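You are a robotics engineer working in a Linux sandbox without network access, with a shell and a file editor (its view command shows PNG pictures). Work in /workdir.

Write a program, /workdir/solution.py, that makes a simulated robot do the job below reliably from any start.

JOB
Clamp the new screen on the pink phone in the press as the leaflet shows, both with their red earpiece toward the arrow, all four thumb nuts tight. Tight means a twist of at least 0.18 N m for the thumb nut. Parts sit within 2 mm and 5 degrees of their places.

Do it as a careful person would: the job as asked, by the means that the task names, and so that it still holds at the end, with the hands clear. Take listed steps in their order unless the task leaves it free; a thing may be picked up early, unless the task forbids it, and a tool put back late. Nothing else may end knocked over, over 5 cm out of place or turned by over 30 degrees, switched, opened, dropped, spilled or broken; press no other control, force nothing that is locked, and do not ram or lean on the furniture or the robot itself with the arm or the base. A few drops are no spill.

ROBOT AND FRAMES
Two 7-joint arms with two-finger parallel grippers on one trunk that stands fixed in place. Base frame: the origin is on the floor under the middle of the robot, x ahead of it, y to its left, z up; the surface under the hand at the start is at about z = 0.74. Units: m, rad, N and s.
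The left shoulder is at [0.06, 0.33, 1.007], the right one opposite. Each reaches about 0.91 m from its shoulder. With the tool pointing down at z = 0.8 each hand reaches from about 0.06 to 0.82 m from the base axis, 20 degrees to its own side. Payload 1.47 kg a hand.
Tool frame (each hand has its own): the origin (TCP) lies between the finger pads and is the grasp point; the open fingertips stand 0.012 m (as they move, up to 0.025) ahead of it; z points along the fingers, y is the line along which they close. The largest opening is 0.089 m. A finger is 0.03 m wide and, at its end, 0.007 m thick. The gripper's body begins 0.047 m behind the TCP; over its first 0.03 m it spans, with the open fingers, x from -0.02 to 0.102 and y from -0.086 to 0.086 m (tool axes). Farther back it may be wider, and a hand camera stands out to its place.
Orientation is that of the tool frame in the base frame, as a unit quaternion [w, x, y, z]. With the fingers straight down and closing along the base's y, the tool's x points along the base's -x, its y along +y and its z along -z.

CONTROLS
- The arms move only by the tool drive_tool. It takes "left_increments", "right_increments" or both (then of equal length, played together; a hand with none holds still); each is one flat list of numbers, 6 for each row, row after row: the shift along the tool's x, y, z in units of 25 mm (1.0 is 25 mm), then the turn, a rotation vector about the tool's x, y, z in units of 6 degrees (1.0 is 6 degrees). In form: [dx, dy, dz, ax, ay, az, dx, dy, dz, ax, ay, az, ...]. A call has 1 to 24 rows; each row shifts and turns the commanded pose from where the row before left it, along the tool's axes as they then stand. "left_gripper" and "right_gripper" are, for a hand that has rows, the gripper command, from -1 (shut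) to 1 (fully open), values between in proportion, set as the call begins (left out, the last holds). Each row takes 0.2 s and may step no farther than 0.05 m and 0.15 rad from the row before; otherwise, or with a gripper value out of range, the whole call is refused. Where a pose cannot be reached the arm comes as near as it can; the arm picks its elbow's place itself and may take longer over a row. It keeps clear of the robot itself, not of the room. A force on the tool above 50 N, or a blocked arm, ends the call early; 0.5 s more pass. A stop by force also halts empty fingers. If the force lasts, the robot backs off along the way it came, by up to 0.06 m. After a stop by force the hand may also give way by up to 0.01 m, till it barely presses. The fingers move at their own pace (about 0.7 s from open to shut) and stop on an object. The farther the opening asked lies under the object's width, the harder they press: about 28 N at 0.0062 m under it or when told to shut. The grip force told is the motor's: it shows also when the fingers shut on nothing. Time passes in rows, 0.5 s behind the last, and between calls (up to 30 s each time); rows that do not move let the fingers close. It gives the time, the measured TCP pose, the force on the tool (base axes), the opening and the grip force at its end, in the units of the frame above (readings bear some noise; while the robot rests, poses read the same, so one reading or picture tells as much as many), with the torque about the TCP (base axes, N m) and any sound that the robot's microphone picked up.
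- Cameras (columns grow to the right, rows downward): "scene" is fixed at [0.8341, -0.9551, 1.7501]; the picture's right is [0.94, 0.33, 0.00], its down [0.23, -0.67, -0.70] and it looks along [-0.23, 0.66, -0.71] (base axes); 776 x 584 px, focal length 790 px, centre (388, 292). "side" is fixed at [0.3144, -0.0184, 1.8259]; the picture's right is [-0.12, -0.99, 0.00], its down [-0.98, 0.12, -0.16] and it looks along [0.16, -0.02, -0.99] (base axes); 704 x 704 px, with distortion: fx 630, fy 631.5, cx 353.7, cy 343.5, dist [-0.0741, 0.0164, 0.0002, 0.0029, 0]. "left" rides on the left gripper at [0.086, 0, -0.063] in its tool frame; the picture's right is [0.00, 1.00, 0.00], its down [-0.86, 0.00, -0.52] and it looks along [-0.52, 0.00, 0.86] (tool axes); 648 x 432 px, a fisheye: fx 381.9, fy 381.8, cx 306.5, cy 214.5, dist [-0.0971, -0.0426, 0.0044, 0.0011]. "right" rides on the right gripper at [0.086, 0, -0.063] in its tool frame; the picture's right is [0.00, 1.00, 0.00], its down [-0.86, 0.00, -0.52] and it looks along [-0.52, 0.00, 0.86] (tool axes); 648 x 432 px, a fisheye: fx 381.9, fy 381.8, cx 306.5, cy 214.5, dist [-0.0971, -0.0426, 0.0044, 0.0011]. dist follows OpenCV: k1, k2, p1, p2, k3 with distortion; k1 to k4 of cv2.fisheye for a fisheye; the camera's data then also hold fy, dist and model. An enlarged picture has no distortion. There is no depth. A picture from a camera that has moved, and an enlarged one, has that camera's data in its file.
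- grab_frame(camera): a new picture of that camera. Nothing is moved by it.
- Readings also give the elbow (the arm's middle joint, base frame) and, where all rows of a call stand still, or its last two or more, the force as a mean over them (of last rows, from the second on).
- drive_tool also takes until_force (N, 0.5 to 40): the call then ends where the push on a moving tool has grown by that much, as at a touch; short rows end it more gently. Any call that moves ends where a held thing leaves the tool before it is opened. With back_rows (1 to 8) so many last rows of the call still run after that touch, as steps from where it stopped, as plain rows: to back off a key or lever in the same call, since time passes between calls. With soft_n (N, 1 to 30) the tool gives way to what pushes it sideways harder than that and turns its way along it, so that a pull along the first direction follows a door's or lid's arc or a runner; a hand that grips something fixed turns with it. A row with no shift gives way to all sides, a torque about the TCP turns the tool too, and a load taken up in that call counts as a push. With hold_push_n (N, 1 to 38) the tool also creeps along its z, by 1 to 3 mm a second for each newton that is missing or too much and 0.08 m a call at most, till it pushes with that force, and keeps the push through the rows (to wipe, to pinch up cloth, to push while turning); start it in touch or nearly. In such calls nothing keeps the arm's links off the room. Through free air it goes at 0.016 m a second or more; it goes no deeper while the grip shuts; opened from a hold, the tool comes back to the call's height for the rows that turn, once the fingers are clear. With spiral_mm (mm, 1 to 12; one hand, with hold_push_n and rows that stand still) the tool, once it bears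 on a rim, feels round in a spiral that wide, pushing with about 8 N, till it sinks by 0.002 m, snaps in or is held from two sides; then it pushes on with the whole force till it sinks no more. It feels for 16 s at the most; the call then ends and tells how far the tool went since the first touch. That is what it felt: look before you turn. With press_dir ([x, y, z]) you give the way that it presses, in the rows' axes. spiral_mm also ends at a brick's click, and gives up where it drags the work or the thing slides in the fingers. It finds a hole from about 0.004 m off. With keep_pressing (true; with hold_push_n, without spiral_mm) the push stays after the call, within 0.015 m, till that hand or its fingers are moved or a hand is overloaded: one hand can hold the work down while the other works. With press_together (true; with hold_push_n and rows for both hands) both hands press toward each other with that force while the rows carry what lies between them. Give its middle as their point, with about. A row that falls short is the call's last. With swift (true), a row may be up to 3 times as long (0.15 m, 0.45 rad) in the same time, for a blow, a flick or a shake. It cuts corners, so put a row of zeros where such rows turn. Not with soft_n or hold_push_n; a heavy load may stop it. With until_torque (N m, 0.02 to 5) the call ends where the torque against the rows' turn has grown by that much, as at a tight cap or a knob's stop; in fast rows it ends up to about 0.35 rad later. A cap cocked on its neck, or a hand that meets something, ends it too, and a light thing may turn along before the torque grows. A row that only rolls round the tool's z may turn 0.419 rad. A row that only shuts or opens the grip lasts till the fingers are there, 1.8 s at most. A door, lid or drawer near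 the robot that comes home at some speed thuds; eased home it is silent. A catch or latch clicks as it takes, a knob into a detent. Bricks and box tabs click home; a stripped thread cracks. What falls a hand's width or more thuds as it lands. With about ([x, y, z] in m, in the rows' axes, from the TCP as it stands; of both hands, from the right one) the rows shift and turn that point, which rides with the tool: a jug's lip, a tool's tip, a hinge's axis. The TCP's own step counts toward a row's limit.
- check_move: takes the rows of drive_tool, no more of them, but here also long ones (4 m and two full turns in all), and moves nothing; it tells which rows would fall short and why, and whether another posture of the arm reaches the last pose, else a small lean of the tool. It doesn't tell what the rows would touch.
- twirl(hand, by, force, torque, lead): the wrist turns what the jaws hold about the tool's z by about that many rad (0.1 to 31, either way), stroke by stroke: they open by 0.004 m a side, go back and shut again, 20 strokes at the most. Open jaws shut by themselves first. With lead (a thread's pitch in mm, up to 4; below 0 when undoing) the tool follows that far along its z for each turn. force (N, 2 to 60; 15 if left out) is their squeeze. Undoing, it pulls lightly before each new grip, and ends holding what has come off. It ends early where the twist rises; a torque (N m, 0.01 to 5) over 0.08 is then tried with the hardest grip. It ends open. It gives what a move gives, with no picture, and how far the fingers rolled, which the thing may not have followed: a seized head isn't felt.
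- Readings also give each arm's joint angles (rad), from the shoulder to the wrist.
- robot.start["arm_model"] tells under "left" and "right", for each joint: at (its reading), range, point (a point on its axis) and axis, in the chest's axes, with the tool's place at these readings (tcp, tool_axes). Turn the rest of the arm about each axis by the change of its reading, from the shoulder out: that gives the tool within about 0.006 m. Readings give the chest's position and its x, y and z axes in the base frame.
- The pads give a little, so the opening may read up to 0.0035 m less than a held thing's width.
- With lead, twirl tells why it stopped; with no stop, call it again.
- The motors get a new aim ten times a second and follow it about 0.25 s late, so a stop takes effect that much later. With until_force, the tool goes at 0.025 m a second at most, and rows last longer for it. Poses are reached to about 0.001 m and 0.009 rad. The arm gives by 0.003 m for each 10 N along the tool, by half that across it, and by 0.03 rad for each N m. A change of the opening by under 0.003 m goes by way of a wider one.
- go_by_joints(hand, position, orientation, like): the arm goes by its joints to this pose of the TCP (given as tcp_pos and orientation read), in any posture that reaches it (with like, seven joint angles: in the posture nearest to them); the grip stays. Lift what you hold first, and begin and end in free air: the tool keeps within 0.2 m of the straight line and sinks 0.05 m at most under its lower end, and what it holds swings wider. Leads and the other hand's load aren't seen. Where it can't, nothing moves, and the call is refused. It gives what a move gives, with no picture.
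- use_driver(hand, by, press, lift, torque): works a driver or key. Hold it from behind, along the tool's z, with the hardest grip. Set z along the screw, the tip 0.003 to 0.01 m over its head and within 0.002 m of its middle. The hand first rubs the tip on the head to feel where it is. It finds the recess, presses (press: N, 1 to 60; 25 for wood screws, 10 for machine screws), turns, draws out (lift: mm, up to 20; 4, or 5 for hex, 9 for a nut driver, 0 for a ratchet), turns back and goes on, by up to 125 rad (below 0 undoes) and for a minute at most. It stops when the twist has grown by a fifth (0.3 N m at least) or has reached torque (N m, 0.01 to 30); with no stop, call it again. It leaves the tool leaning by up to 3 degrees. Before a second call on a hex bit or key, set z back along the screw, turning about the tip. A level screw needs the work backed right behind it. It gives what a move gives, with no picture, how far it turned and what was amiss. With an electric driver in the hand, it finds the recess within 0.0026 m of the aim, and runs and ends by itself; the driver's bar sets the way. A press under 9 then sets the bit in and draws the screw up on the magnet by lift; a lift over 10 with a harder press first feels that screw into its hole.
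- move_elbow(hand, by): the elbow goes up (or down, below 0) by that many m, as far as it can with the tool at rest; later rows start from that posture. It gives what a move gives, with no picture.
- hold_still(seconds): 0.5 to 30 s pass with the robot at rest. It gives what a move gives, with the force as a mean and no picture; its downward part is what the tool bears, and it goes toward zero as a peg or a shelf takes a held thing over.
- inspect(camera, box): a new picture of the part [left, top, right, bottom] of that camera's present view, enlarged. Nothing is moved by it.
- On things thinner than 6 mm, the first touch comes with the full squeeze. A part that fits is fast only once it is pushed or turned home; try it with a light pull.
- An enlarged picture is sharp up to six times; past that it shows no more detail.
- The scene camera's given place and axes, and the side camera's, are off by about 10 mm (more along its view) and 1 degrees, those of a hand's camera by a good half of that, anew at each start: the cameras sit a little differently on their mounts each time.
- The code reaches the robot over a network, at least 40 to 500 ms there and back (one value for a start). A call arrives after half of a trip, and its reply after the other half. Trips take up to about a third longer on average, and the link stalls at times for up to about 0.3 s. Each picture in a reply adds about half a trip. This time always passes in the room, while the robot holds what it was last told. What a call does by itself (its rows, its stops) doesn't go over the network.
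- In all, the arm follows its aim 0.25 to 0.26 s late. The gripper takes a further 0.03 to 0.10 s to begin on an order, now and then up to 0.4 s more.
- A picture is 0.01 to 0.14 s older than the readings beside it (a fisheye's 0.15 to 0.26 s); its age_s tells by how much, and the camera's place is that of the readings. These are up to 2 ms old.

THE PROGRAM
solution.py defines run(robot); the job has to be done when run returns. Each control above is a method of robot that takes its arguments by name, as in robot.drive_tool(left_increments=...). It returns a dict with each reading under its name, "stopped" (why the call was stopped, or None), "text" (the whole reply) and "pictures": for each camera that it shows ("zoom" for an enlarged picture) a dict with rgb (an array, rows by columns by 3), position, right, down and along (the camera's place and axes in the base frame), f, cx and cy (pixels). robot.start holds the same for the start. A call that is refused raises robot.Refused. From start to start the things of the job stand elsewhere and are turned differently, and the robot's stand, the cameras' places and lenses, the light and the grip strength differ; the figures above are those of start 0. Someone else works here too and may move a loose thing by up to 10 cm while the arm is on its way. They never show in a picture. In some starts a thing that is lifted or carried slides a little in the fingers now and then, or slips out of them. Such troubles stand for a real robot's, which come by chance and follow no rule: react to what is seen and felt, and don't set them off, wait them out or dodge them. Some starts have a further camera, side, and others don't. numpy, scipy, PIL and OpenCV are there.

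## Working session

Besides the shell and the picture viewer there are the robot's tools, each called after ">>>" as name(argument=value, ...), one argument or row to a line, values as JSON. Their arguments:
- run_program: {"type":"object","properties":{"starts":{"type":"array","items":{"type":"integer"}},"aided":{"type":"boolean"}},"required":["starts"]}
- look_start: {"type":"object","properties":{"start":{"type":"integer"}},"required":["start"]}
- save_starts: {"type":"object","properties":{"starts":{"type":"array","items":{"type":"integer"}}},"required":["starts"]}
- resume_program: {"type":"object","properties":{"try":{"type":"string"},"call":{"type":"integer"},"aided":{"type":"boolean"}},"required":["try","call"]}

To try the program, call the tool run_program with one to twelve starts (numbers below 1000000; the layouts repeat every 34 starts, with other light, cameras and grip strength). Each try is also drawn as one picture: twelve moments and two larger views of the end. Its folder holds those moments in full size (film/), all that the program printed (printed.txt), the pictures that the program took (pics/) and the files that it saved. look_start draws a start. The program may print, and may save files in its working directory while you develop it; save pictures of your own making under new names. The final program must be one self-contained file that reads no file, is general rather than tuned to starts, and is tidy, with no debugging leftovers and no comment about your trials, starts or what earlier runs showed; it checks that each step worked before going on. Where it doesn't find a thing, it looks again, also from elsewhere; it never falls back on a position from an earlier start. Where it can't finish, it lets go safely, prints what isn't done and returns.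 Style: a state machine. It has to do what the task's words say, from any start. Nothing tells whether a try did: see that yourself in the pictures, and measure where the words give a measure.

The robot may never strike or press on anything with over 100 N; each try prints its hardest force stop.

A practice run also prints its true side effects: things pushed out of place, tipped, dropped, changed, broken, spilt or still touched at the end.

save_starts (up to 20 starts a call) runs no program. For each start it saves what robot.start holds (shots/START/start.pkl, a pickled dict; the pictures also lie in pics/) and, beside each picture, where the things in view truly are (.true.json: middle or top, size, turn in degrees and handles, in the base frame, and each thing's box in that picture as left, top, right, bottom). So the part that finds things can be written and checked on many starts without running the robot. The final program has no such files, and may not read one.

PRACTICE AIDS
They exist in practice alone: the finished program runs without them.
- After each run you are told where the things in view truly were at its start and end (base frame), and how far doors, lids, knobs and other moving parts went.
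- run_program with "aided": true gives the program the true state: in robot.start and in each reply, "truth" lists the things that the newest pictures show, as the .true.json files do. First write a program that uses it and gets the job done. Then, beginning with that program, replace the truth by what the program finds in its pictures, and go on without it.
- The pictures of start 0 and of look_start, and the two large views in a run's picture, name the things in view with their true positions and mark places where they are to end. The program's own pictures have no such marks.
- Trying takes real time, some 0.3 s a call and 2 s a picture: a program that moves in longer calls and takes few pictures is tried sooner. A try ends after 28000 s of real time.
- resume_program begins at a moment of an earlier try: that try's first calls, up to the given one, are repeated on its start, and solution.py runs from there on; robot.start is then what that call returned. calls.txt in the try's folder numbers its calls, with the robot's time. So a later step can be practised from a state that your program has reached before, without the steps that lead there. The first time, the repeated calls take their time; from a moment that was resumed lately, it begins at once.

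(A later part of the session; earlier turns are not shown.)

```bash
cd /workdir; wc -l src/*.py; cat build.sh; cat src/a_sight.py
```

```text
  558 src/a_sight.py
  106 src/b_bench.py
  202 src/c_arm.py
  209 src/d_plan.py
  545 src/e_job.py
 1620 total
#!/bin/sh
# build.sh [extra dev files...]: sol.py is the clean program; solution.py also gets the extras
cd /workdir && cat src/[a-z]_*.py > dev/sol.py
if [ "$1" != "none" ]; then cat dev/sol.py "$@" > solution.py; fi
"""Clamp a new screen on the pink phone in the press.

The hand cameras are calibrated on the press, then a state machine takes each part in turn:
find it, grasp it, measure how it sits in the fingers, seat it and look whether it is seated.
Poses are 4 x 4 matrices in the base frame; a part's origin is the middle of its underside.
"""
from contextlib import suppress
from dataclasses import dataclass, field
from enum import Enum, auto
from itertools import chain, product

import cv2
import numpy as np
from numpy.linalg import inv, norm
from scipy.optimize import least_squares
from scipy.spatial.transform import Rotation

MM = 1e-3
DEG = np.pi / 180
UP = np.array([0.0, 0.0, 1.0])


# ---------------------------------------------------------------- geometry

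def frame(place=(0, 0, 0), turn=(0, 0, 0)):
    """The pose with this origin and this rotation vector."""
    pose = np.eye(4)
    pose[:3, :3] = cv2.Rodrigues(np.array(turn, float))[0]
    pose[:3, 3] = place
    return pose


def yawed(angle):
    return frame(turn=(0, 0, angle))


def raised(pose, height):
    return frame((0, 0, height)) @ pose


def apply(pose, points):
    return points @ pose[:3, :3].T + pose[:3, 3]


def turn_of(pose):
    return Rotation.from_matrix(pose[:3, :3]).as_rotvec()


def tilt_of(pose):
    """The angle between a pose's z axis and the way up."""
    return np.arccos(np.clip(pose[2, 2], -1, 1))


def distance(a, b):
    return norm(a[:3, 3] - b[:3, 3])


def close(a, b, length):
    """Whether two poses differ by less than a length, a degree counting as 1.5 mm."""
    return distance(a, b) < length and norm(turn_of(inv(a) @ b)) < length / (1.5 * MM) * DEG


def at_height(flat, z):
    return np.concatenate([flat, np.full(flat.shape[:-1] + (1,), z)], -1)


def rounded(half_x, half_y, radius, x=0.0):
    """A rectangle with round corners, counterclockwise; given in mm, returned in m."""
    points = []
    for k, (sx, sy) in enumerate([(1, 1), (-1, 1), (-1, -1), (1, -1)]):
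        for a in (k + np.linspace(0, 1, 7)) * np.pi / 2:
            points.append((x + sx * (half_x - radius) + radius * np.cos(a),
                           sy * (half_y - radius) + radius * np.sin(a)))
    return np.array(points) * MM


def strip(x0, x1, half_y):
    return rounded((x1 - x0) / 2, half_y, 0, (x0 + x1) / 2)


def disc(radius):
    return rounded(radius, radius, radius)


def along_outline(polygon, spacing):
    """Evenly spaced points on a polygon, and its outward normals there."""
    steps = np.roll(polygon, -1, 0) - polygon
    lengths = norm(steps, axis=1)
    ends = np.cumsum(lengths)
    count = max(16, int(ends[-1] / spacing))
    places = (np.arange(count) + 0.5) * ends[-1] / count
    side = np.searchsorted(ends, places)
    heading = steps[side] / lengths[side, None]
    points = polygon[side] + heading * (places - ends[side] + lengths[side])[:, None]
    return points, heading[:, ::-1] * (1, -1)


# ---------------------------------------------------------------- the things of the job

MAT, LIGHT, GREEN, BLUE, GOLD, ROSE, PINK, RED, DARK, UNSEEN, ANY, SCARLET = range(12)
# log(red / green) and log(blue / green) of each colour, once balanced on the bench mat
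TINTS = [(MAT, -0.24, -0.12), (LIGHT, 0.0, 0.0), (GREEN, -0.56, -0.31), (BLUE, -0.5, 0.6),
         (GOLD, 0.2, -0.9), (GOLD, 0.05, -0.5), (ROSE, 0.27, 0.08), (PINK, 0.65, 0.25),
         (RED, 1.0, -0.07), (RED, 0.55, -0.05)]
MAT_RGB = np.array([0.77, 1.0, 0.885], np.float32)
# Thin red and pink marks blur into paler ones; a large red mark does not.
ALIKE = {PINK: (ROSE, PINK, RED), RED: (ROSE, PINK, RED), SCARLET: (RED,)}
AWAY, ALWAYS, FACING = -1, 0, 1


@dataclass(eq=False)
class Kind:
    """A prism with coloured marks on it, and how the fingers take it."""
    name: str
    outline: np.ndarray
    height: float
    colour: int
    sides: tuple                                # where its sides begin and end in a picture
    marks: list = field(default_factory=list)   # polygon, height, colour
    holes: list = field(default_factory=list)
    symmetry: int = 1                           # like turns about its axis; 0 if round
    width: float = 58 * MM                      # between the fingers
    waist: float = 5 * MM                       # the height that the fingertips must reach
    overlap: float = 3.5 * MM                   # and how much farther they had best go

    def __post_init__(self):
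        low, high = self.sides
        rims = [(self.outline, high, self.colour, AWAY)]
        if low is not None:
            rims += [(self.outline, low, self.colour, FACING), (self.outline, high, ANY, FACING)]
        rims += [(polygon, z, colour, ALWAYS) for polygon, z, colour in self.marks
                 if z <= self.height]
        rims += [(polygon, self.height, DARK, ALWAYS) for polygon in self.holes]
        self.radius = norm(self.outline, axis=1).max()
        self.rims = []
        for polygon, z, colour, when in rims:
            points, normals = along_outline(polygon, self.radius / 16)
            self.rims.append((at_height(points, z), at_height(normals, 0), colour, when))
        solids = [(self.outline, 0.0), (self.outline, self.height)]
        solids += [(polygon, z) for polygon, z, _ in self.marks if z > self.height]
        self.hull = np.vstack([at_height(along_outline(p, 6 * MM)[0], z) for p, z in solids])

    def middle(self, pose):
        return apply(pose, self.waist * UP)

    def edges(self, eye):
        """The edges that show from a place: points, tangents, outward directions and colour."""
        for points, normals, colour, when in self.rims:
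            keep = when * ((eye - points) * normals).sum(1) >= 0
            yield points[keep], np.cross(UP, normals[keep]), normals[keep], colour


class Nut(Kind):
    """A wheel on a hub, which may lie any way up."""
    hub, bore = 7.9 * MM, 3.4 * MM
    spokes = at_height(along_outline(disc(13), 0.8 * MM)[1], 0)

    def __post_init__(self):
        super().__post_init__()
        rings = [(self.hub, 0.0), (self.radius, self.sides[0]), (self.radius, self.height)]
        self.hull = np.vstack([self.spokes[::4] * radius + z * UP for radius, z in rings])

    def lying(self, middle, tilt, heading=0.0):
        return frame(middle, heading * UP) @ frame(turn=(0, tilt, 0)) @ frame(-self.waist * UP)

    def flipped(self, pose):
        return pose @ frame(2 * self.waist * UP, (np.pi, 0, 0))

    def edges(self, eye):
        low, high = self.sides
        elevation = np.arctan2(eye[2] - (low + high) / 2, norm(eye[:2]))
        above = elevation > 0
        face, near, far = (UP, high, low) if above else (-UP, low, high)
        rim, hub, bore = self.spokes, self.spokes[::2], self.spokes[::4]
        facing = rim @ eye > self.radius
        rings = [(rim[~facing], self.radius, near, face, GOLD),
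                 (rim[facing], self.radius, far, -face, ANY),
                 (hub[hub @ eye > self.hub] if above else hub, self.hub, 0.2 * MM, -UP, ANY)]
        if abs(elevation) > 20 * DEG:
            rings.append((bore, self.bore, self.height * above, 0 * UP, DARK))
        for normals, radius, z, outward, colour in rings:
            normals = normals[~self.hides(normals * radius + z * UP, eye)]
            yield normals * radius + z * UP, np.cross(UP, normals), normals + outward, colour
        flanks = rim[facing != np.roll(facing, 1)]
        levels = np.linspace(low + MM, high - MM, int(12 * np.cos(elevation)))
        normals = np.repeat(flanks, len(levels), 0)
        points = normals * self.radius + np.outer(np.tile(levels, len(flanks)), UP)
        yield points, np.tile(UP, (len(points), 1)), normals, ANY

    def hides(self, points, eye):
        rays = (eye - points) / norm(eye - points, axis=1, keepdims=True)
        steps = points + np.arange(2, 20, 2)[:, None, None] * MM * rays
        radius = np.where(steps[..., 2] > self.sides[0], self.radius, self.hub)
        return ((norm(steps[..., :2], axis=-1) < radius - 0.3 * MM)
                & (steps[..., 2] > 0.3 * MM) & (steps[..., 2] < self.sides[1])).any(0)


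# The press's studs in crosswise order, its guide pins, and their tops over its underside.
STUDS = np.array([(52, 44), (-52, -44), (52, -44), (-52, 44)]) * MM
PINS = np.array([(sx * x, sy * y) for x, y in [(62.35, 14), (36, 32.35)]
                 for sx, sy in product((1, -1), repeat=2)]) * MM
STUD_TOP, PIN_TOP = 50 * MM, 32 * MM
PITCH = 1 * MM

LAYER = rounded(58.85, 28.85, 8.3)
GREEN_PAD = Kind('green silicone pad', LAYER, 5 * MM, GREEN, (0.7 * MM, 4.7 * MM), symmetry=2,
                 waist=3 * MM, overlap=3 * MM)
PHONE = Kind('pink phone', LAYER, 8 * MM, PINK, (0.5 * MM, 7.3 * MM),
             marks=[(strip(-53.3, -46.4, 19.85), 6.8 * MM, BLUE),
                    (strip(-43, 19, 22), 7.2 * MM, DARK),
                    (strip(22.9, 52.85, 23.95), 6.8 * MM, GREEN)])
SCREEN = Kind('new screen', LAYER, 3 * MM, LIGHT, (0.3 * MM, 3 * MM),
              marks=[(strip(-44.35, 44.35, 25.4), 3 * MM, DARK),
                     (strip(50.25, 52.6, 6.9), 3 * MM, RED)], waist=1.5 * MM, overlap=2.5 * MM)
FOAM_PAD = Kind('yellow foam pad', rounded(58.7, 28.75, 8.3), 8 * MM, GOLD, (0.4 * MM, 7.8 * MM),
                symmetry=2)
PLATE = Kind('pressure plate', strip(-65.65, 65.65, 55.65), 8 * MM, DARK, (0.0, 8 * MM),
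             marks=[(disc(13), 34 * MM, BLUE)], holes=[disc(3.6) + place for place in STUDS],
             symmetry=2, width=26 * MM, waist=26 * MM, overlap=6 * MM)
NUT = Nut('thumb nut', disc(12.87), 15 * MM, GOLD, (4.4 * MM, 14.6 * MM), symmetry=0,
          width=25 * MM, waist=9.5 * MM, overlap=6 * MM)
PRESS = Kind('press', rounded(99.5, 61.6, 6), 12 * MM, LIGHT, (None, 12 * MM),
             marks=[(np.array([(76, -12), (94, 0), (76, 12)]) * MM, 12 * MM, SCARLET)])
STACK = [GREEN_PAD, PHONE, SCREEN, FOAM_PAD, PLATE]
EARPIECE = np.array(list(product((50.8, 51.4), range(-5, 6)))) * MM     # on phone and screen

LEAFLET_HALF_WIDTH, LEAFLET_DEPTH, LEAFLET_HEIGHT = 0.21, 0.193, 0.265
BOARD_HEIGHT = 6 * MM
BENCH_Z = 0.74

CELL = 2 * MM
GRID_ORIGIN = np.array([0.2, -0.6])
GRID = np.stack(np.meshgrid(np.arange(420), np.arange(600)), -1) * CELL + GRID_ORIGIN


# ---------------------------------------------------------------- pictures

def picture_pose(picture):
    u, _, vt = np.linalg.svd(np.array([picture[k] for k in ('right', 'down', 'along')]).T)
    pose = frame(picture['position'])
    pose[:3, :3] = u @ vt
    return pose


class Camera:
    """A hand's camera: its stated mount, its calibrated mount and its white balance."""

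    def __init__(self, picture, tool):
        self.stated = inv(tool) @ picture_pose(picture)
        self.mount = self.stated
        self.lens = {key: picture.get(key) for key in ('f', 'fy', 'cx', 'cy', 'model', 'dist')}
        self.size = np.array(picture['rgb'].shape[1::-1])
        pixels = picture['rgb'][::4, ::4].reshape(-1, 3).astype(np.float32)
        mat = pixels[(pixels[:, 1] > 1.1 * pixels[:, 0]) & (pixels[:, 1] > 1.03 * pixels[:, 2])]
        self.gains = MAT_RGB / np.median(mat if len(mat) else pixels, 0)


def to_pixels(lens, rays):
    """Project points given in a camera's own axes."""
    across = np.maximum(norm(rays[..., :2], axis=-1), 1e-9)
    if lens.get('model') == 'fisheye':
        angle = np.minimum(np.arctan2(across, rays[..., 2]), 1.2)
        scale = angle * np.polyval([*lens['dist'][::-1], 1], angle ** 2) / across
    else:
        scale = 1 / np.maximum(rays[..., 2], 1e-3)
    focal = (lens['f'], lens.get('fy') or lens['f'])
    return rays[..., :2] * scale[..., None] * focal + (lens['cx'], lens['cy'])


def sample(image, pixels, method=cv2.INTER_LINEAR, outside=0):
    flat = pixels.reshape(len(pixels), -1, 2).astype(np.float32)
    values = cv2.remap(image, flat, None, method, borderValue=outside)
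    return values.reshape(pixels.shape[:-1] + image.shape[2:])


def looks(labels, colour):
    return np.isin(labels, ALIKE.get(colour, colour))


class View:
    """One picture of a hand's camera, with each pixel sorted into a colour."""

    def __init__(self, picture, camera, tool_place, opening):
        self.lens, self.camera, self.opening = picture, camera, opening
        self.tool = picture_pose(picture) @ inv(camera.stated)
        self.tool[:3, 3] = tool_place
        self.rgb = cv2.GaussianBlur(picture['rgb'].astype(np.float32), (0, 0), 0.7) * camera.gains
        self.brightness = self.rgb.max(2)
        logs = np.log(self.rgb + 0.05)
        red, blue = logs[..., 0] - logs[..., 1], logs[..., 2] - logs[..., 1]
        nearest = np.argmin([(red - r) ** 2 + (blue - b) ** 2 for _, r, b in TINTS], 0)
        self.labels = np.array([colour for colour, _, _ in TINTS], np.uint8)[nearest]
        self.labels[self.brightness < np.where(self.labels == LIGHT, 0.6, 0.22)] = DARK

    @property
    def pose(self):
        return self.tool @ self.camera.mount

    def project(self, points):
        return to_pixels(self.lens, apply(inv(self.pose), points))

    def ray_to(self, pose):
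        return (pose - self.pose)[:3, 3] / distance(pose, self.pose)

    def behind_fingers(self, points):
        """Whether the fingers may stand between the camera and these points."""
        eye = self.camera.mount[:3, 3]
        rays = apply(inv(self.tool), points) - eye
        hidden = np.zeros(points.shape[:-1], bool)
        for x in (0.02, 0.0, -0.02):
            share = (x - eye[0]) / np.minimum(rays[..., 0], -1e-6)
            side = np.abs(eye[1] + share * rays[..., 1]) - self.opening / 2
            z = eye[2] + share * rays[..., 2]
            hidden |= (z < 0.036) & (side > -0.008) & (side < 0.024 + 1.5 * np.maximum(-z, 0))
        return hidden

    def colours(self, points):
        """The colour seen at each point; the fingers and the lens's black rim count as unseen."""
        labels = sample(self.labels, self.project(points), cv2.INTER_NEAREST, UNSEEN)
        rays = apply(inv(self.pose), points)
        off_axis = np.arctan2(norm(rays[..., :2], axis=-1), rays[..., 2])
        doubtful = (labels == DARK) & (self.behind_fingers(points) | (off_axis > 0.8))
        labels[doubtful | (off_axis > 1.0)] = UNSEEN
        return labels

    def blot_out(self, points):
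        """Count the outline of some points as unseen, once the thing there has gone."""
        corners = np.clip(self.project(points), -5000, 5000).astype(np.int32)
        cv2.fillConvexPoly(self.labels, cv2.convexHull(corners), UNSEEN)

    def likeness(self, colour):
        """An image that falls by about one at an edge where this colour ends."""
        if colour == DARK:
            return -np.log(self.brightness + 0.05) / 0.6
        return looks(self.labels, colour).astype(np.float32)


# ---------------------------------------------------------------- finding things

def pattern(kind):
    """A kind's patches as seen from above: polygon, polygons cut out, colour, whether it is so."""
    marks = [polygon for polygon, _, _ in kind.marks]
    half = np.abs(kind.outline).max(0)
    patches = [(kind.outline, marks, kind.colour, True)]
    patches += [(polygon, [], colour, True) for polygon, _, colour in kind.marks]
    if kind is not SCREEN:
        inner, outer = (kind.outline * (1 + gap * MM / half) for gap in (4, 14))
        patches.append((outer, [inner], kind.colour, False))
    return patches


def match_pattern(patches, labels, yaws):
    """For each cell of a colour map, how well the pattern fits there at best, and at which yaw."""
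    seen = (labels != UNSEEN).astype(np.float32)
    best, best_yaw = np.zeros_like(seen), np.zeros_like(seen)
    for yaw in yaws:
        turn = yawed(yaw)[:2, :2]
        size = np.abs(np.vstack([p[0] for p in patches]) @ turn.T).max(0) // CELL + 2
        score = 0
        for polygon, cuts, colour, wanted in patches:
            kernel = np.zeros((2 * size[::-1] + 1).astype(int), np.float32)
            for shape, value in [(polygon, 1)] + [(cut, 0) for cut in cuts]:
                corners = np.round((shape @ turn.T / CELL + size) * 16).astype(np.int32)
                cv2.fillPoly(kernel, [corners], value, shift=4)
            hits = (looks(labels, colour) == wanted) * seen
            if kernel.sum() < 150 and kernel.size > 1500:       # a small mark is easily missed
                hits = cv2.dilate(hits, np.ones((5, 5), np.uint8))
            kernel /= kernel.sum()
            share, visible = (cv2.filter2D(m, -1, kernel, borderType=cv2.BORDER_CONSTANT)
                              for m in (hits, seen))
            score = score + np.minimum(share / np.maximum(visible, 0.6), 1) / len(patches)
        best_yaw[score > best] = yaw
        best = np.maximum(best, score)
    return best, best_yaw


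def search(kind, view, z, allowed):
    """Rough poses at which a view may show this kind with its underside near z, best first."""
    labels = view.colours(at_height(GRID, z + kind.height))
    labels[~allowed] = UNSEEN
    telling = kind.marks[0][2] if kind in (PRESS, PLATE, SCREEN) else kind.colour
    rows, columns = np.nonzero(looks(labels, telling))
    if len(rows) < 8:
        return []
    pad = int(2 * kind.radius / CELL) + 8
    part = np.s_[max(0, rows.min() - pad):rows.max() + pad,
                 max(0, columns.min() - pad):columns.max() + pad]
    yaws = np.arange(0, 360 / kind.symmetry, 10) * DEG if kind.symmetry else [0.0]
    score, yaw = match_pattern(pattern(kind), labels[part], yaws)
    found = []
    while score.max() > 0.68 and len(found) < 6:
        cell = np.unravel_index(score.argmax(), score.shape)
        place = GRID[part][cell]
        found.append((float(score[cell]), frame((*place, z), (0, 0, yaw[cell]))))
        score[norm(GRID[part] - place, axis=-1) < max(0.8 * kind.radius, 0.02)] = 0
    return found


def find_edges(kind, pose, view, reach):
    """Seek the kind's edges within reach of where the pose puts them.

    Returns the model points found, their pixels, the picture's normals scaled to m a pixel,
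    and how many points should be in sight.
    """
    eye = view.pose[:3, 3]
    found, in_sight = [], 0
    for local, tangents, normals, colour in kind.edges(apply(inv(pose), eye)):
        points, outward = apply(pose, local), normals @ pose[:3, :3].T
        pixels = view.project(points)
        keep = ((pixels > 4) & (pixels < np.array(view.rgb.shape[1::-1]) - 5)).all(1)
        if kind is not PLATE and keep.any():
            keep &= np.any([view.colours(points + side * MM * outward) != UNSEEN
                            for side in (-2, 2)], 0)
        if not keep.any():
            continue
        local, points, outward, pixels = local[keep], points[keep], outward[keep], pixels[keep]
        in_sight += len(local)
        tangent = view.project(points + 0.1 * MM * tangents[keep] @ pose[:3, :3].T) - pixels
        tangent /= norm(tangent, axis=1, keepdims=True) + 1e-12
        normal = tangent[:, ::-1] * (1, -1)
        shift = view.project(points + 0.1 * MM * outward) - pixels
        normal *= np.sign((normal * shift).sum(1, keepdims=True))
        pixel_size = norm(points - eye, axis=1) / view.lens['f']
        span = max(2.0, reach / np.median(pixel_size))
        offsets = np.arange(-span - 4, span + 4.1, 0.5)
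        lines = (pixels[:, None, None] + offsets[:, None, None] * normal[:, None, None]
                 + np.array([-1.0, 0, 1])[:, None] * tangent[:, None, None])
        profile = sample(view.rgb, lines).mean(2)
        step = norm(profile[:, 9:-5] - profile[:, 5:-9], axis=-1)
        left, middle, right = step[:, :-2], step[:, 1:-1], step[:, 2:]
        merit = middle * (middle >= left) * (middle >= right)
        if colour != ANY:
            like = cv2.blur(sample(view.likeness(colour), lines).mean(2), (5, 1))
            merit *= np.clip(like[:, 3:-13] - like[:, 13:-3], 0, 1)
        merit *= 1 - 0.5 * (offsets[8:-8] / span) ** 2
        rows, peak = np.arange(len(local)), merit.argmax(1)
        a, b, c = left[rows, peak], middle[rows, peak], right[rows, peak]
        offset = offsets[8:-8][peak] + 0.25 * (a - c) / np.minimum(a - 2 * b + c, -1e-6)
        good = merit[rows, peak] > 0.02
        found.append(np.c_[local, pixels + offset[:, None] * normal,
                           normal * pixel_size[:, None]][good])
    table = np.vstack(found) if found else np.zeros((0, 7))
    return table[:, :3], table[:, 3:5], table[:, 5:], in_sight


def misfit(pose, view, edges):
    """How far, in m, each edge point lies from where the pose puts it."""
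    local, pixels, normals, _ = edges
    return ((view.project(apply(pose, local)) - pixels) * normals).sum(1)


def fit(kind, guess, view, reach=8 * MM, rise=10 * MM, tip=10 * DEG):
    """Fit a pose to the edges in a view; rise and tip tell how far off the guess may be.

    Returns the pose and the share of its edges that the view confirms.
    """
    doubt = np.array([0.03, 0.03, rise, tip, tip, 0.3])
    pixel_size = distance(guess, view.pose) / view.lens['f']
    pose, nudges = guess, [frame(d[:3], d[3:]) for d in np.eye(6) * 1e-5]
    for span in np.geomspace(reach, max(0.8 * MM, 2 * pixel_size), 7):
        edges = find_edges(kind, pose, view, span)
        if len(edges[0]) < 12:
            return guess, 0.0
        spread = max(span / 5, 0.5 * pixel_size)
        for _ in range(3):
            error = misfit(pose, view, edges)
            slopes = np.array([misfit(pose @ n, view, edges) - error for n in nudges]).T / 1e-5
            weight = 25 / len(error) / (spread ** 2 + error ** 2)
            drift = inv(guess) @ pose
            change = -np.linalg.solve(
                slopes.T * weight @ slopes + np.diag(doubt ** -2),
                slopes.T * weight @ error + np.r_[drift[:3, 3], turn_of(drift)] / doubt ** 2)
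            pose = pose @ frame(change[:3], change[3:])
    near = misfit(pose, view, edges) / max(0.35 * MM, 1.2 * pixel_size)
    return pose, np.exp(-near ** 2 / 2).sum() / max(edges[3], 24)


def fit_closely(kind, guess, view):
    """The best of many fits, since one fit may settle on the wrong one of two close edges."""
    best = max((fit(kind, guess, view, reach) for reach in (7 * MM, 2.5 * MM)), key=share_of)
    for _ in range(2):
        pose, share = best
        nudges = [(view.ray_to(pose) * 3 * MM, (0, 0, 0)), ((0, 0, 2 * MM), (0, 0, 0)),
                  ((0, 0, 0), (4 * DEG, 0, 0)), ((0, 0, 0), (0, 3 * DEG, 0))]
        for (shift, turn), sign in product(nudges, (1, -1)):
            start = frame(sign * np.array(shift)) @ pose @ frame(turn=sign * np.array(turn))
            best = max(best, fit(kind, start, view, 1.8 * MM), key=share_of)
        if best[1] < share + 0.03:
            break
    return best


def share_of(result):
    return result[1]


def is_steady(nut):
    """Whether a nut lies on one of its faces or on its rim, where it stays by itself."""
    return abs(np.sin(2 * tilt_of(nut))) < np.sin(8 * DEG)


def shows_earpiece(kind, pose, view):
    return looks(view.colours(apply(pose, at_height(EARPIECE, kind.height))), RED).mean() > 0.4


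def measure(kind, guess, others, view):
    """Fit a part closely; if it does not lie quite as guessed, try the other guesses too."""
    def worth(result):
        return result[1] + 0.1 * (kind is NUT and is_steady(result[0]))

    best = fit_closely(kind, guess, view)
    sure, reach, tip = (0.85, 5 * MM, 3 * DEG) if kind is NUT else (0.55, 7 * MM, 20 * DEG)
    if best[1] < sure:
        fits = sorted((fit(kind, other, view, reach, tip=tip) for other in others), key=worth)
        rival = max((fit_closely(kind, pose, view) for pose, _ in fits[-2:]), key=worth)
        best = rival if worth(rival) > worth(best) + 0.04 else best
    if kind in (PHONE, SCREEN) and not shows_earpiece(kind, best[0], view):
        turned = fit_closely(kind, best[0] @ yawed(np.pi), view)
        best = turned if shows_earpiece(kind, turned[0], view) else best
    return best


def ways_to_lie(kind, guess):
    if kind is not NUT:
        return [guess @ frame(turn=(x * DEG, y * DEG, 0))
                for x, y in product((-15, 0, 15), repeat=2)]
    lies = chain([(0, 0), (180, 0)], product([90], range(0, 360, 20)),
                 product((30, 60, 120, 150), range(0, 360, 45)))
    return [NUT.lying(NUT.middle(guess), tilt * DEG, heading * DEG) for tilt, heading in lies]


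def calibrate(views, press):
    """Adjust the cameras' mounts and the press's pose to its edges in all these views.

    Returns the press's pose and the median misfit.
    """
    cameras = list({id(view.camera): view.camera for view in views}.values())
    sightings = []
    for view in views:
        pose, share = fit(PRESS, press, view, 14 * MM, 20 * MM, 3 * DEG)
        if share > 0.6:
            sightings.append((view, find_edges(PRESS, pose, view, 0.8 * MM)))
    if any(sum(view.camera is camera for view, _ in sightings) < 3 for camera in cameras):
        return press, np.inf

    def set_up(x):
        for camera, change in zip(cameras, x[4:].reshape(-1, 6)):
            camera.mount = camera.stated @ frame(change[:3], change[3:])
        return press @ frame(x[:3], (0, 0, x[3]))

    def errors(x):
        pose = set_up(x)
        return np.concatenate([misfit(pose, view, edges) for view, edges in sightings] + [x / 50])

    x = np.zeros(4 + 6 * len(cameras))
    for spread in (5 * MM, 0.5 * MM, 0.12 * MM):
        x = least_squares(errors, x, loss='cauchy', f_scale=spread, x_scale=MM).x
    return set_up(x), np.median(np.abs(errors(x)))
```

```bash
cd /workdir; cat src/b_bench.py src/c_arm.py
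```

```text
# ---------------------------------------------------------------- the bench as a height map

COLOUR_HEIGHTS = np.array([0, 6, 21, 50, 26, 13, 21, 21, 24, 30]) * MM


def inside(polygon, margin=0.0):
    """The cells of the grid that lie within a margin of the convex hull of some points."""
    cells = np.zeros(GRID.shape[:2], np.uint8)
    corners = np.round((polygon[:, :2] - GRID_ORIGIN) / CELL * 16).astype(np.int32)
    cv2.fillConvexPoly(cells, cv2.convexHull(corners), 1, shift=4)
    return grown(cells, margin) > 0


def grown(image, margin):
    size = 2 * int(round(margin / CELL)) + 1
    return cv2.dilate(image, cv2.getStructuringElement(cv2.MORPH_ELLIPSE, (size, size)))


def look_up(image, points):
    cells = np.round((points[..., :2] - GRID_ORIGIN) / CELL).astype(int)
    return image[np.clip(cells[..., 1], 0, image.shape[0] - 1),
                 np.clip(cells[..., 0], 0, image.shape[1] - 1)]


class Bench:
    """What lies where on the bench: a colour map, and the press and leaflet as solids."""

    def __init__(self):
        self.z = BENCH_Z
        self.labels = np.full(GRID.shape[:2], UNSEEN, np.uint8)
        self.detail = np.zeros(GRID.shape[:2])
        self.press = None
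        self.leaflet = None     # origin in the middle of its front edge, x toward its back
        self.fitted = []        # kind and pose of each part that is in the press

    def take_in(self, view, allowed=True, ageing=0.6):
        """Copy a view's colours into the map wherever it shows the bench well enough."""
        points = at_height(GRID, self.z + BOARD_HEIGHT)
        labels = cv2.medianBlur(view.colours(points), 3)
        rays = view.pose[:3, 3] - points
        detail = rays[..., 2] / (rays ** 2).sum(-1)
        self.detail *= ageing
        better = allowed & (labels != UNSEEN) & (detail > self.detail)
        self.labels[better], self.detail[better] = labels[better], detail[better]

    def covered_by(self, kind, pose, view):
        """The cells that a thing stands on, or hides in a view."""
        points, eye = apply(pose, kind.hull), view.pose[:3, 3]
        stretch = (eye[2] - self.z - BOARD_HEIGHT) / (eye[2] - points[:, 2:])
        return inside(np.vstack([points, eye + (points - eye) * stretch]), 3 * MM)

    def find_leaflet(self):
        """Find the leaflet: a long straight edge with the mat before it and print behind it."""
        half = LEAFLET_HALF_WIDTH / MM
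        patches = [(strip(6, 18, half - 4), [], LIGHT, True),
                   (strip(18, 150, half - 4), [], MAT, False),
                   (strip(-12, -2, half), [], MAT, True),
                   (strip(-2, 10, half + 20), [strip(-9, 19, half + 6)], MAT, True)]
        score, yaw = match_pattern(patches, self.labels, np.arange(-30, 31, 2) * DEG)
        cell = np.unravel_index(score.argmax(), score.shape)
        if score[cell] > 0.75:
            self.leaflet = frame((*GRID[cell], self.z), (0, 0, yaw[cell]))

    def leaflet_corners(self):
        return apply(self.leaflet, np.array([
            (x, side * LEAFLET_HALF_WIDTH, z) for side in (1, -1)
            for x, z in [(0, 0), (LEAFLET_DEPTH, 0), (LEAFLET_DEPTH, LEAFLET_HEIGHT)]]))

    def leaflet_gap(self, points):
        """How far the nearest of some points is from the leaflet's slope and sides."""
        x, y, z = apply(inv(self.leaflet), points).T
        before = (z * LEAFLET_DEPTH - x * LEAFLET_HEIGHT) / np.hypot(LEAFLET_DEPTH, LEAFLET_HEIGHT)
        return np.maximum(before, np.abs(y) - LEAFLET_HALF_WIDTH).min()

    def in_sight(self, view):
        """The cells of the work area that neither leaflet nor fitted parts hide in a view."""
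        corners, eye = self.leaflet_corners(), view.pose[:3, 3]
        drop = np.maximum(eye[2] - corners[:, 2:], 0.1 * (eye[2] - self.z))
        shadow = eye + (corners - eye) * (eye[2] - self.z) / drop
        hidden = [inside(np.vstack([corners, shadow]))]
        hidden += [self.covered_by(kind, pose, view) for kind, pose in self.fitted]
        return (np.abs(GRID[..., 1] - self.press[1, 3]) < 0.57) & ~np.any(hidden, 0)

    def heights(self, without=None):
        """The top of everything but the leaflet, leaving out the colours of some cells."""
        heights = COLOUR_HEIGHTS[self.labels]
        # A narrow dark strip is the shaded side of its neighbour, and no higher than that.
        broad = cv2.morphologyEx(heights, cv2.MORPH_OPEN, np.ones((5, 5), np.uint8))
        heights = np.where(self.labels == DARK, broad, heights)
        if without is not None:
            heights[without] = 0
        heights[inside(self.leaflet_corners(), 4 * MM)] = 2 * MM
        base = apply(self.press, PRESS.hull)
        heights[inside(base, 4 * MM)] = 0
        heights[inside(base, 1 * MM)] = PRESS.height
        solids = [apply(pose, at_height(kind.outline, kind.height)) for kind, pose in self.fitted]
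        solids += [apply(pose, at_height(polygon, z)) for kind, pose in self.fitted
                   for polygon, z, _ in kind.marks if z > kind.height]
        solids += [apply(self.press, at_height(disc(3) + place, top))
                   for places, top in ((PINS, PIN_TOP), (STUDS, STUD_TOP)) for place in places]
        for points in solids:
            cells = inside(points)
            heights[cells] = np.maximum(heights[cells], points[:, 2].max() - self.z)
        return (heights + self.z).astype(np.float32)


# ---------------------------------------------------------------- an arm

DOWN = np.diag([-1.0, 1.0, -1.0, 1.0])      # the fingers straight down, at yaw zero
WRIST_BACK, WRIST_ASIDE = 0.2467, 0.076     # from the TCP to the middle of the wrist
REACH = 0.646                               # from the shoulder to the middle of the wrist
WRIST_TURNS = (35 * DEG, 325 * DEG)         # the tool's yaw against the arm, clear of the stops
FULL_OPENING = 0.0889
HALF_FINGER = 15 * MM


class Trouble(Exception):
    """A step did not go as planned."""


def fingertip(opening):
    """How far the fingertips stand ahead of the TCP; they swing forward as they close."""
    return np.sqrt(0.055 ** 2 - (opening / 2 - 0.0089) ** 2) - 0.0298


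def finger_points(opening):
    tip, half = fingertip(opening), opening / 2
    return np.array([(x, side * (half + out * MM), tip - back * MM) for side in (1, -1)
                     for x in np.linspace(-HALF_FINGER, HALF_FINGER, 7)
                     for out, back in [(0, 0), (3.5, 0), (7, 0), (0, 12), (9, 12), (11, 25)]])


def body_points(opening):
    """Points on the finger links, the camera, the gripper's body and the wrist."""
    tip, half = fingertip(opening), opening / 2
    points = [(x, side * (half + out), tip - back) for side in (1, -1) for x in (-0.015, 0.015)
              for out, back in [(0.025, 0.04), (0.042, 0.055), (0.042, 0.07)]]
    points += list(product((0.04, 0.07, 0.104), (-0.022, 0.022), (-0.047, -0.1)))
    points += [(radius * np.cos(a), 1.15 * radius * np.sin(a), z) for a in np.arange(12) * 30 * DEG
               for radius, z in [(0.04, -0.08), (0.045, -0.13), (0.05, -0.19), (0.055, -0.26)]]
    points += [(0.055 * np.cos(a) - WRIST_ASIDE, y, 0.055 * np.sin(a) - WRIST_BACK)
               for a in np.arange(8) * 45 * DEG for y in (-0.05, 0.05)]
    return np.array(points)


def slant(tool):
    """How far the fingers are from pointing straight down."""
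    return np.pi - tilt_of(tool)


def split(tool):
    """A tool pose as its place, its lean from the vertical and its yaw."""
    axis = np.cross((0, 0, -1), tool[:3, 2])
    lean = axis * np.arctan2(norm(axis), -tool[2, 2]) / max(norm(axis), 1e-9)
    upright = frame(turn=-lean) @ tool @ DOWN
    return tool[:3, 3], lean, np.arctan2(upright[1, 0], upright[0, 0])


def joined(place, lean, yaw):
    return frame(place, lean) @ yawed(yaw) @ DOWN


def backed(tool, length):
    return tool @ frame((0, 0, -length))


class Arm:
    def __init__(self, robot, hand):
        self.robot, self.hand, self.reading = robot, hand, robot.start
        self.side = 1 if hand == 'left' else -1
        self.shoulder = np.add(robot.start['chest position'],
                               robot.start['arm_model'][hand]['point'][0])
        self.home = joined(self.shoulder + (0.5, self.side * 0.19, -0.06), np.zeros(3), np.pi)
        self.camera = Camera(robot.start['pictures'][hand], self.tool)
        self.load = None        # the kind in the fingers
        self.hold = None        # its pose in the tool's frame

    def read(self, name):
        return self.reading[f'{self.hand}_{name}']

    @property
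    def tool(self):
        w, x, y, z = self.read('orientation')
        return frame(self.read('tcp_pos'), Rotation.from_quat((x, y, z, w)).as_rotvec())

    @property
    def opening(self):
        return self.read('opening')

    @property
    def is_twisted(self):
        """Whether the upper arm or the forearm is rolled over, which costs reach."""
        joints = self.read('joint angles')
        return abs(joints[2]) > 1.4 or abs(joints[4]) > 1.8

    def untwist(self):
        like = [-self.side * self.bearing(self.tool), 0.3, 0, 1.6, 0, 1.3,
                self.wrist_turn(self.tool) - np.pi]
        self.reading = self.robot.go_by_joints(hand=self.hand, position=self.read('tcp_pos'),
                                               orientation=self.read('orientation'), like=like)

    def stretch(self, tool):
        """The distance from the shoulder to the wrist that a tool pose takes."""
        x, y, z = apply(inv(backed(tool, WRIST_BACK)), self.shoulder)
        return np.hypot(z, np.hypot(x, y) - WRIST_ASIDE)

    def bearing(self, tool):
        x, y, _ = backed(tool, WRIST_BACK)[:3, 3] - self.shoulder
        return np.arctan2(y, x)

    def wrist_turn(self, tool):
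        return self.side * (split(tool)[2] - self.bearing(tool)) % (2 * np.pi)

    def reaches(self, tool, spare=0.0):
        other_shoulder = self.shoulder * (1, -1, 1)
        return (0.25 < self.stretch(tool) <= REACH - spare
                and norm(backed(tool, WRIST_BACK)[:3, 3] - other_shoulder) > 0.35
                and WRIST_TURNS[0] < self.wrist_turn(tool) < WRIST_TURNS[1])

    def drawn_in(self, tool):
        """The pose, shifted toward the shoulder as far as the arm's reach demands."""
        inward = -np.array([np.cos(self.bearing(tool)), np.sin(self.bearing(tool)), 0])
        for _ in range(150):
            if self.stretch(tool) <= REACH:
                break
            tool = frame(inward * 2 * MM) @ tool
        return tool

    def sweep(self, start, goal):
        """The poses from start to goal, with the wrist turning the way that avoids its stops."""
        now = self.read('joint angles')[6] + np.pi
        turn = now + (self.wrist_turn(start) - now + np.pi) % (2 * np.pi) - np.pi
        (place, lean, yaw), (place_to, lean_to, _) = split(start), split(goal)
        yaw_to = (yaw + self.side * (self.wrist_turn(goal) - turn)
                  + self.bearing(goal) - self.bearing(start))
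        count = int(max(distance(start, goal) / 0.03,
                        (abs(yaw_to - yaw) + norm(lean_to - lean)) / 0.12)) + 1
        return [self.drawn_in(joined(place + (place_to - place) * t, lean + (lean_to - lean) * t,
                                     yaw + (yaw_to - yaw) * t))
                for t in np.linspace(0, 1, count + 1)]

    def follow(self, poses, step=0.04, **options):
        """Drive through the poses; returns whether a touch that was asked for ended the move."""
        rows, aims, last = [], [], self.tool
        for pose in poses:
            move = inv(last) @ pose
            count = int(max(norm(move[:3, 3]) / step, norm(turn_of(move)) / 0.14)) + 1
            turn = turn_of(move) / count
            rows += [np.r_[frame(turn=-k * turn)[:3, :3] @ move[:3, 3] / count / 0.025,
                           turn / (6 * DEG)] for k in range(count)]
            aims += [last @ frame(move[:3, 3] * (k + 1) / count, turn * (k + 1))
                     for k in range(count)]
            last = pose
        for first in range(0, len(rows), 24):
            options[f'{self.hand}_increments'] = np.ravel(rows[first:first + 24]).tolist()
            self.reading = self.robot.drive_tool(**options)
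            if self.load and self.opening < self.load.width - 8 * MM:
                name, self.load = self.load.name, None
                raise Trouble(f'the {name} has left the fingers')
            if self.reading['stopped']:
                if {'until_force', 'hold_push_n'} & set(options):
                    return True
                raise Trouble(f"the {self.hand} arm stopped: {self.reading['stopped']}")
            if 'hold_push_n' not in options and not close(self.tool, aims[:first + 24][-1], 0.02):
                raise Trouble(f'the {self.hand} arm cannot follow its way')
        return False

    def settle(self, goal, within=0.4 * MM, **options):
        """Close in on a pose by the readings; returns whether a touch came first."""
        for attempt in range(10):
            miss = inv(self.tool) @ goal
            shift, turn = miss[:3, 3], turn_of(miss)
            allowed = within * (1 + 0.15 * attempt)
            if norm(shift * (1, 1, 0.6)) < allowed and norm(turn) < 18 * allowed:
                break
            gain = 0.75 if attempt else 1.0
            if self.follow([self.tool @ frame(gain * shift, gain * turn)], **options):
                return True
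        if distance(self.tool, goal) > 3 * MM + within:
            raise Trouble(f'the {self.hand} arm falls short of its aim')
        return False

    def open_to(self, opening):
        command = float(np.clip(2 * opening / FULL_OPENING - 1, -1, 1))
        self.load = None
        self.reading = self.robot.drive_tool(**{f'{self.hand}_increments': [0.0] * 6,
                                                f'{self.hand}_gripper': command})

    def view_of(self, picture):
        return View(picture, self.camera, self.read('tcp_pos'), self.opening)

    def look(self):
        self.reading = self.robot.hold_still(seconds=0.5)
        return self.view_of(self.robot.grab_frame(camera=self.hand)['pictures'][self.hand])

    def look_closely(self, kind, pose, margin):
        """An enlarged view of a thing that is expected at a pose."""
        self.reading = self.robot.hold_still(seconds=0.5)
        rays = apply(inv(self.tool @ self.camera.mount) @ pose, kind.hull)
        pixels = to_pixels(self.camera.lens, rays)
        pad = margin * self.camera.lens['f'] / norm(rays, axis=1).mean()
        size = self.camera.size
        half = np.minimum(np.ptp(pixels, axis=0).max() / 2 + pad, size / 2)
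        middle = np.clip((pixels.min(0) + pixels.max(0)) / 2, half, size - half)
        box = [int(v) for v in (*(middle - half), *(middle + half))]
        return self.view_of(self.robot.inspect(camera=self.hand, box=box)['pictures']['zoom'])
```

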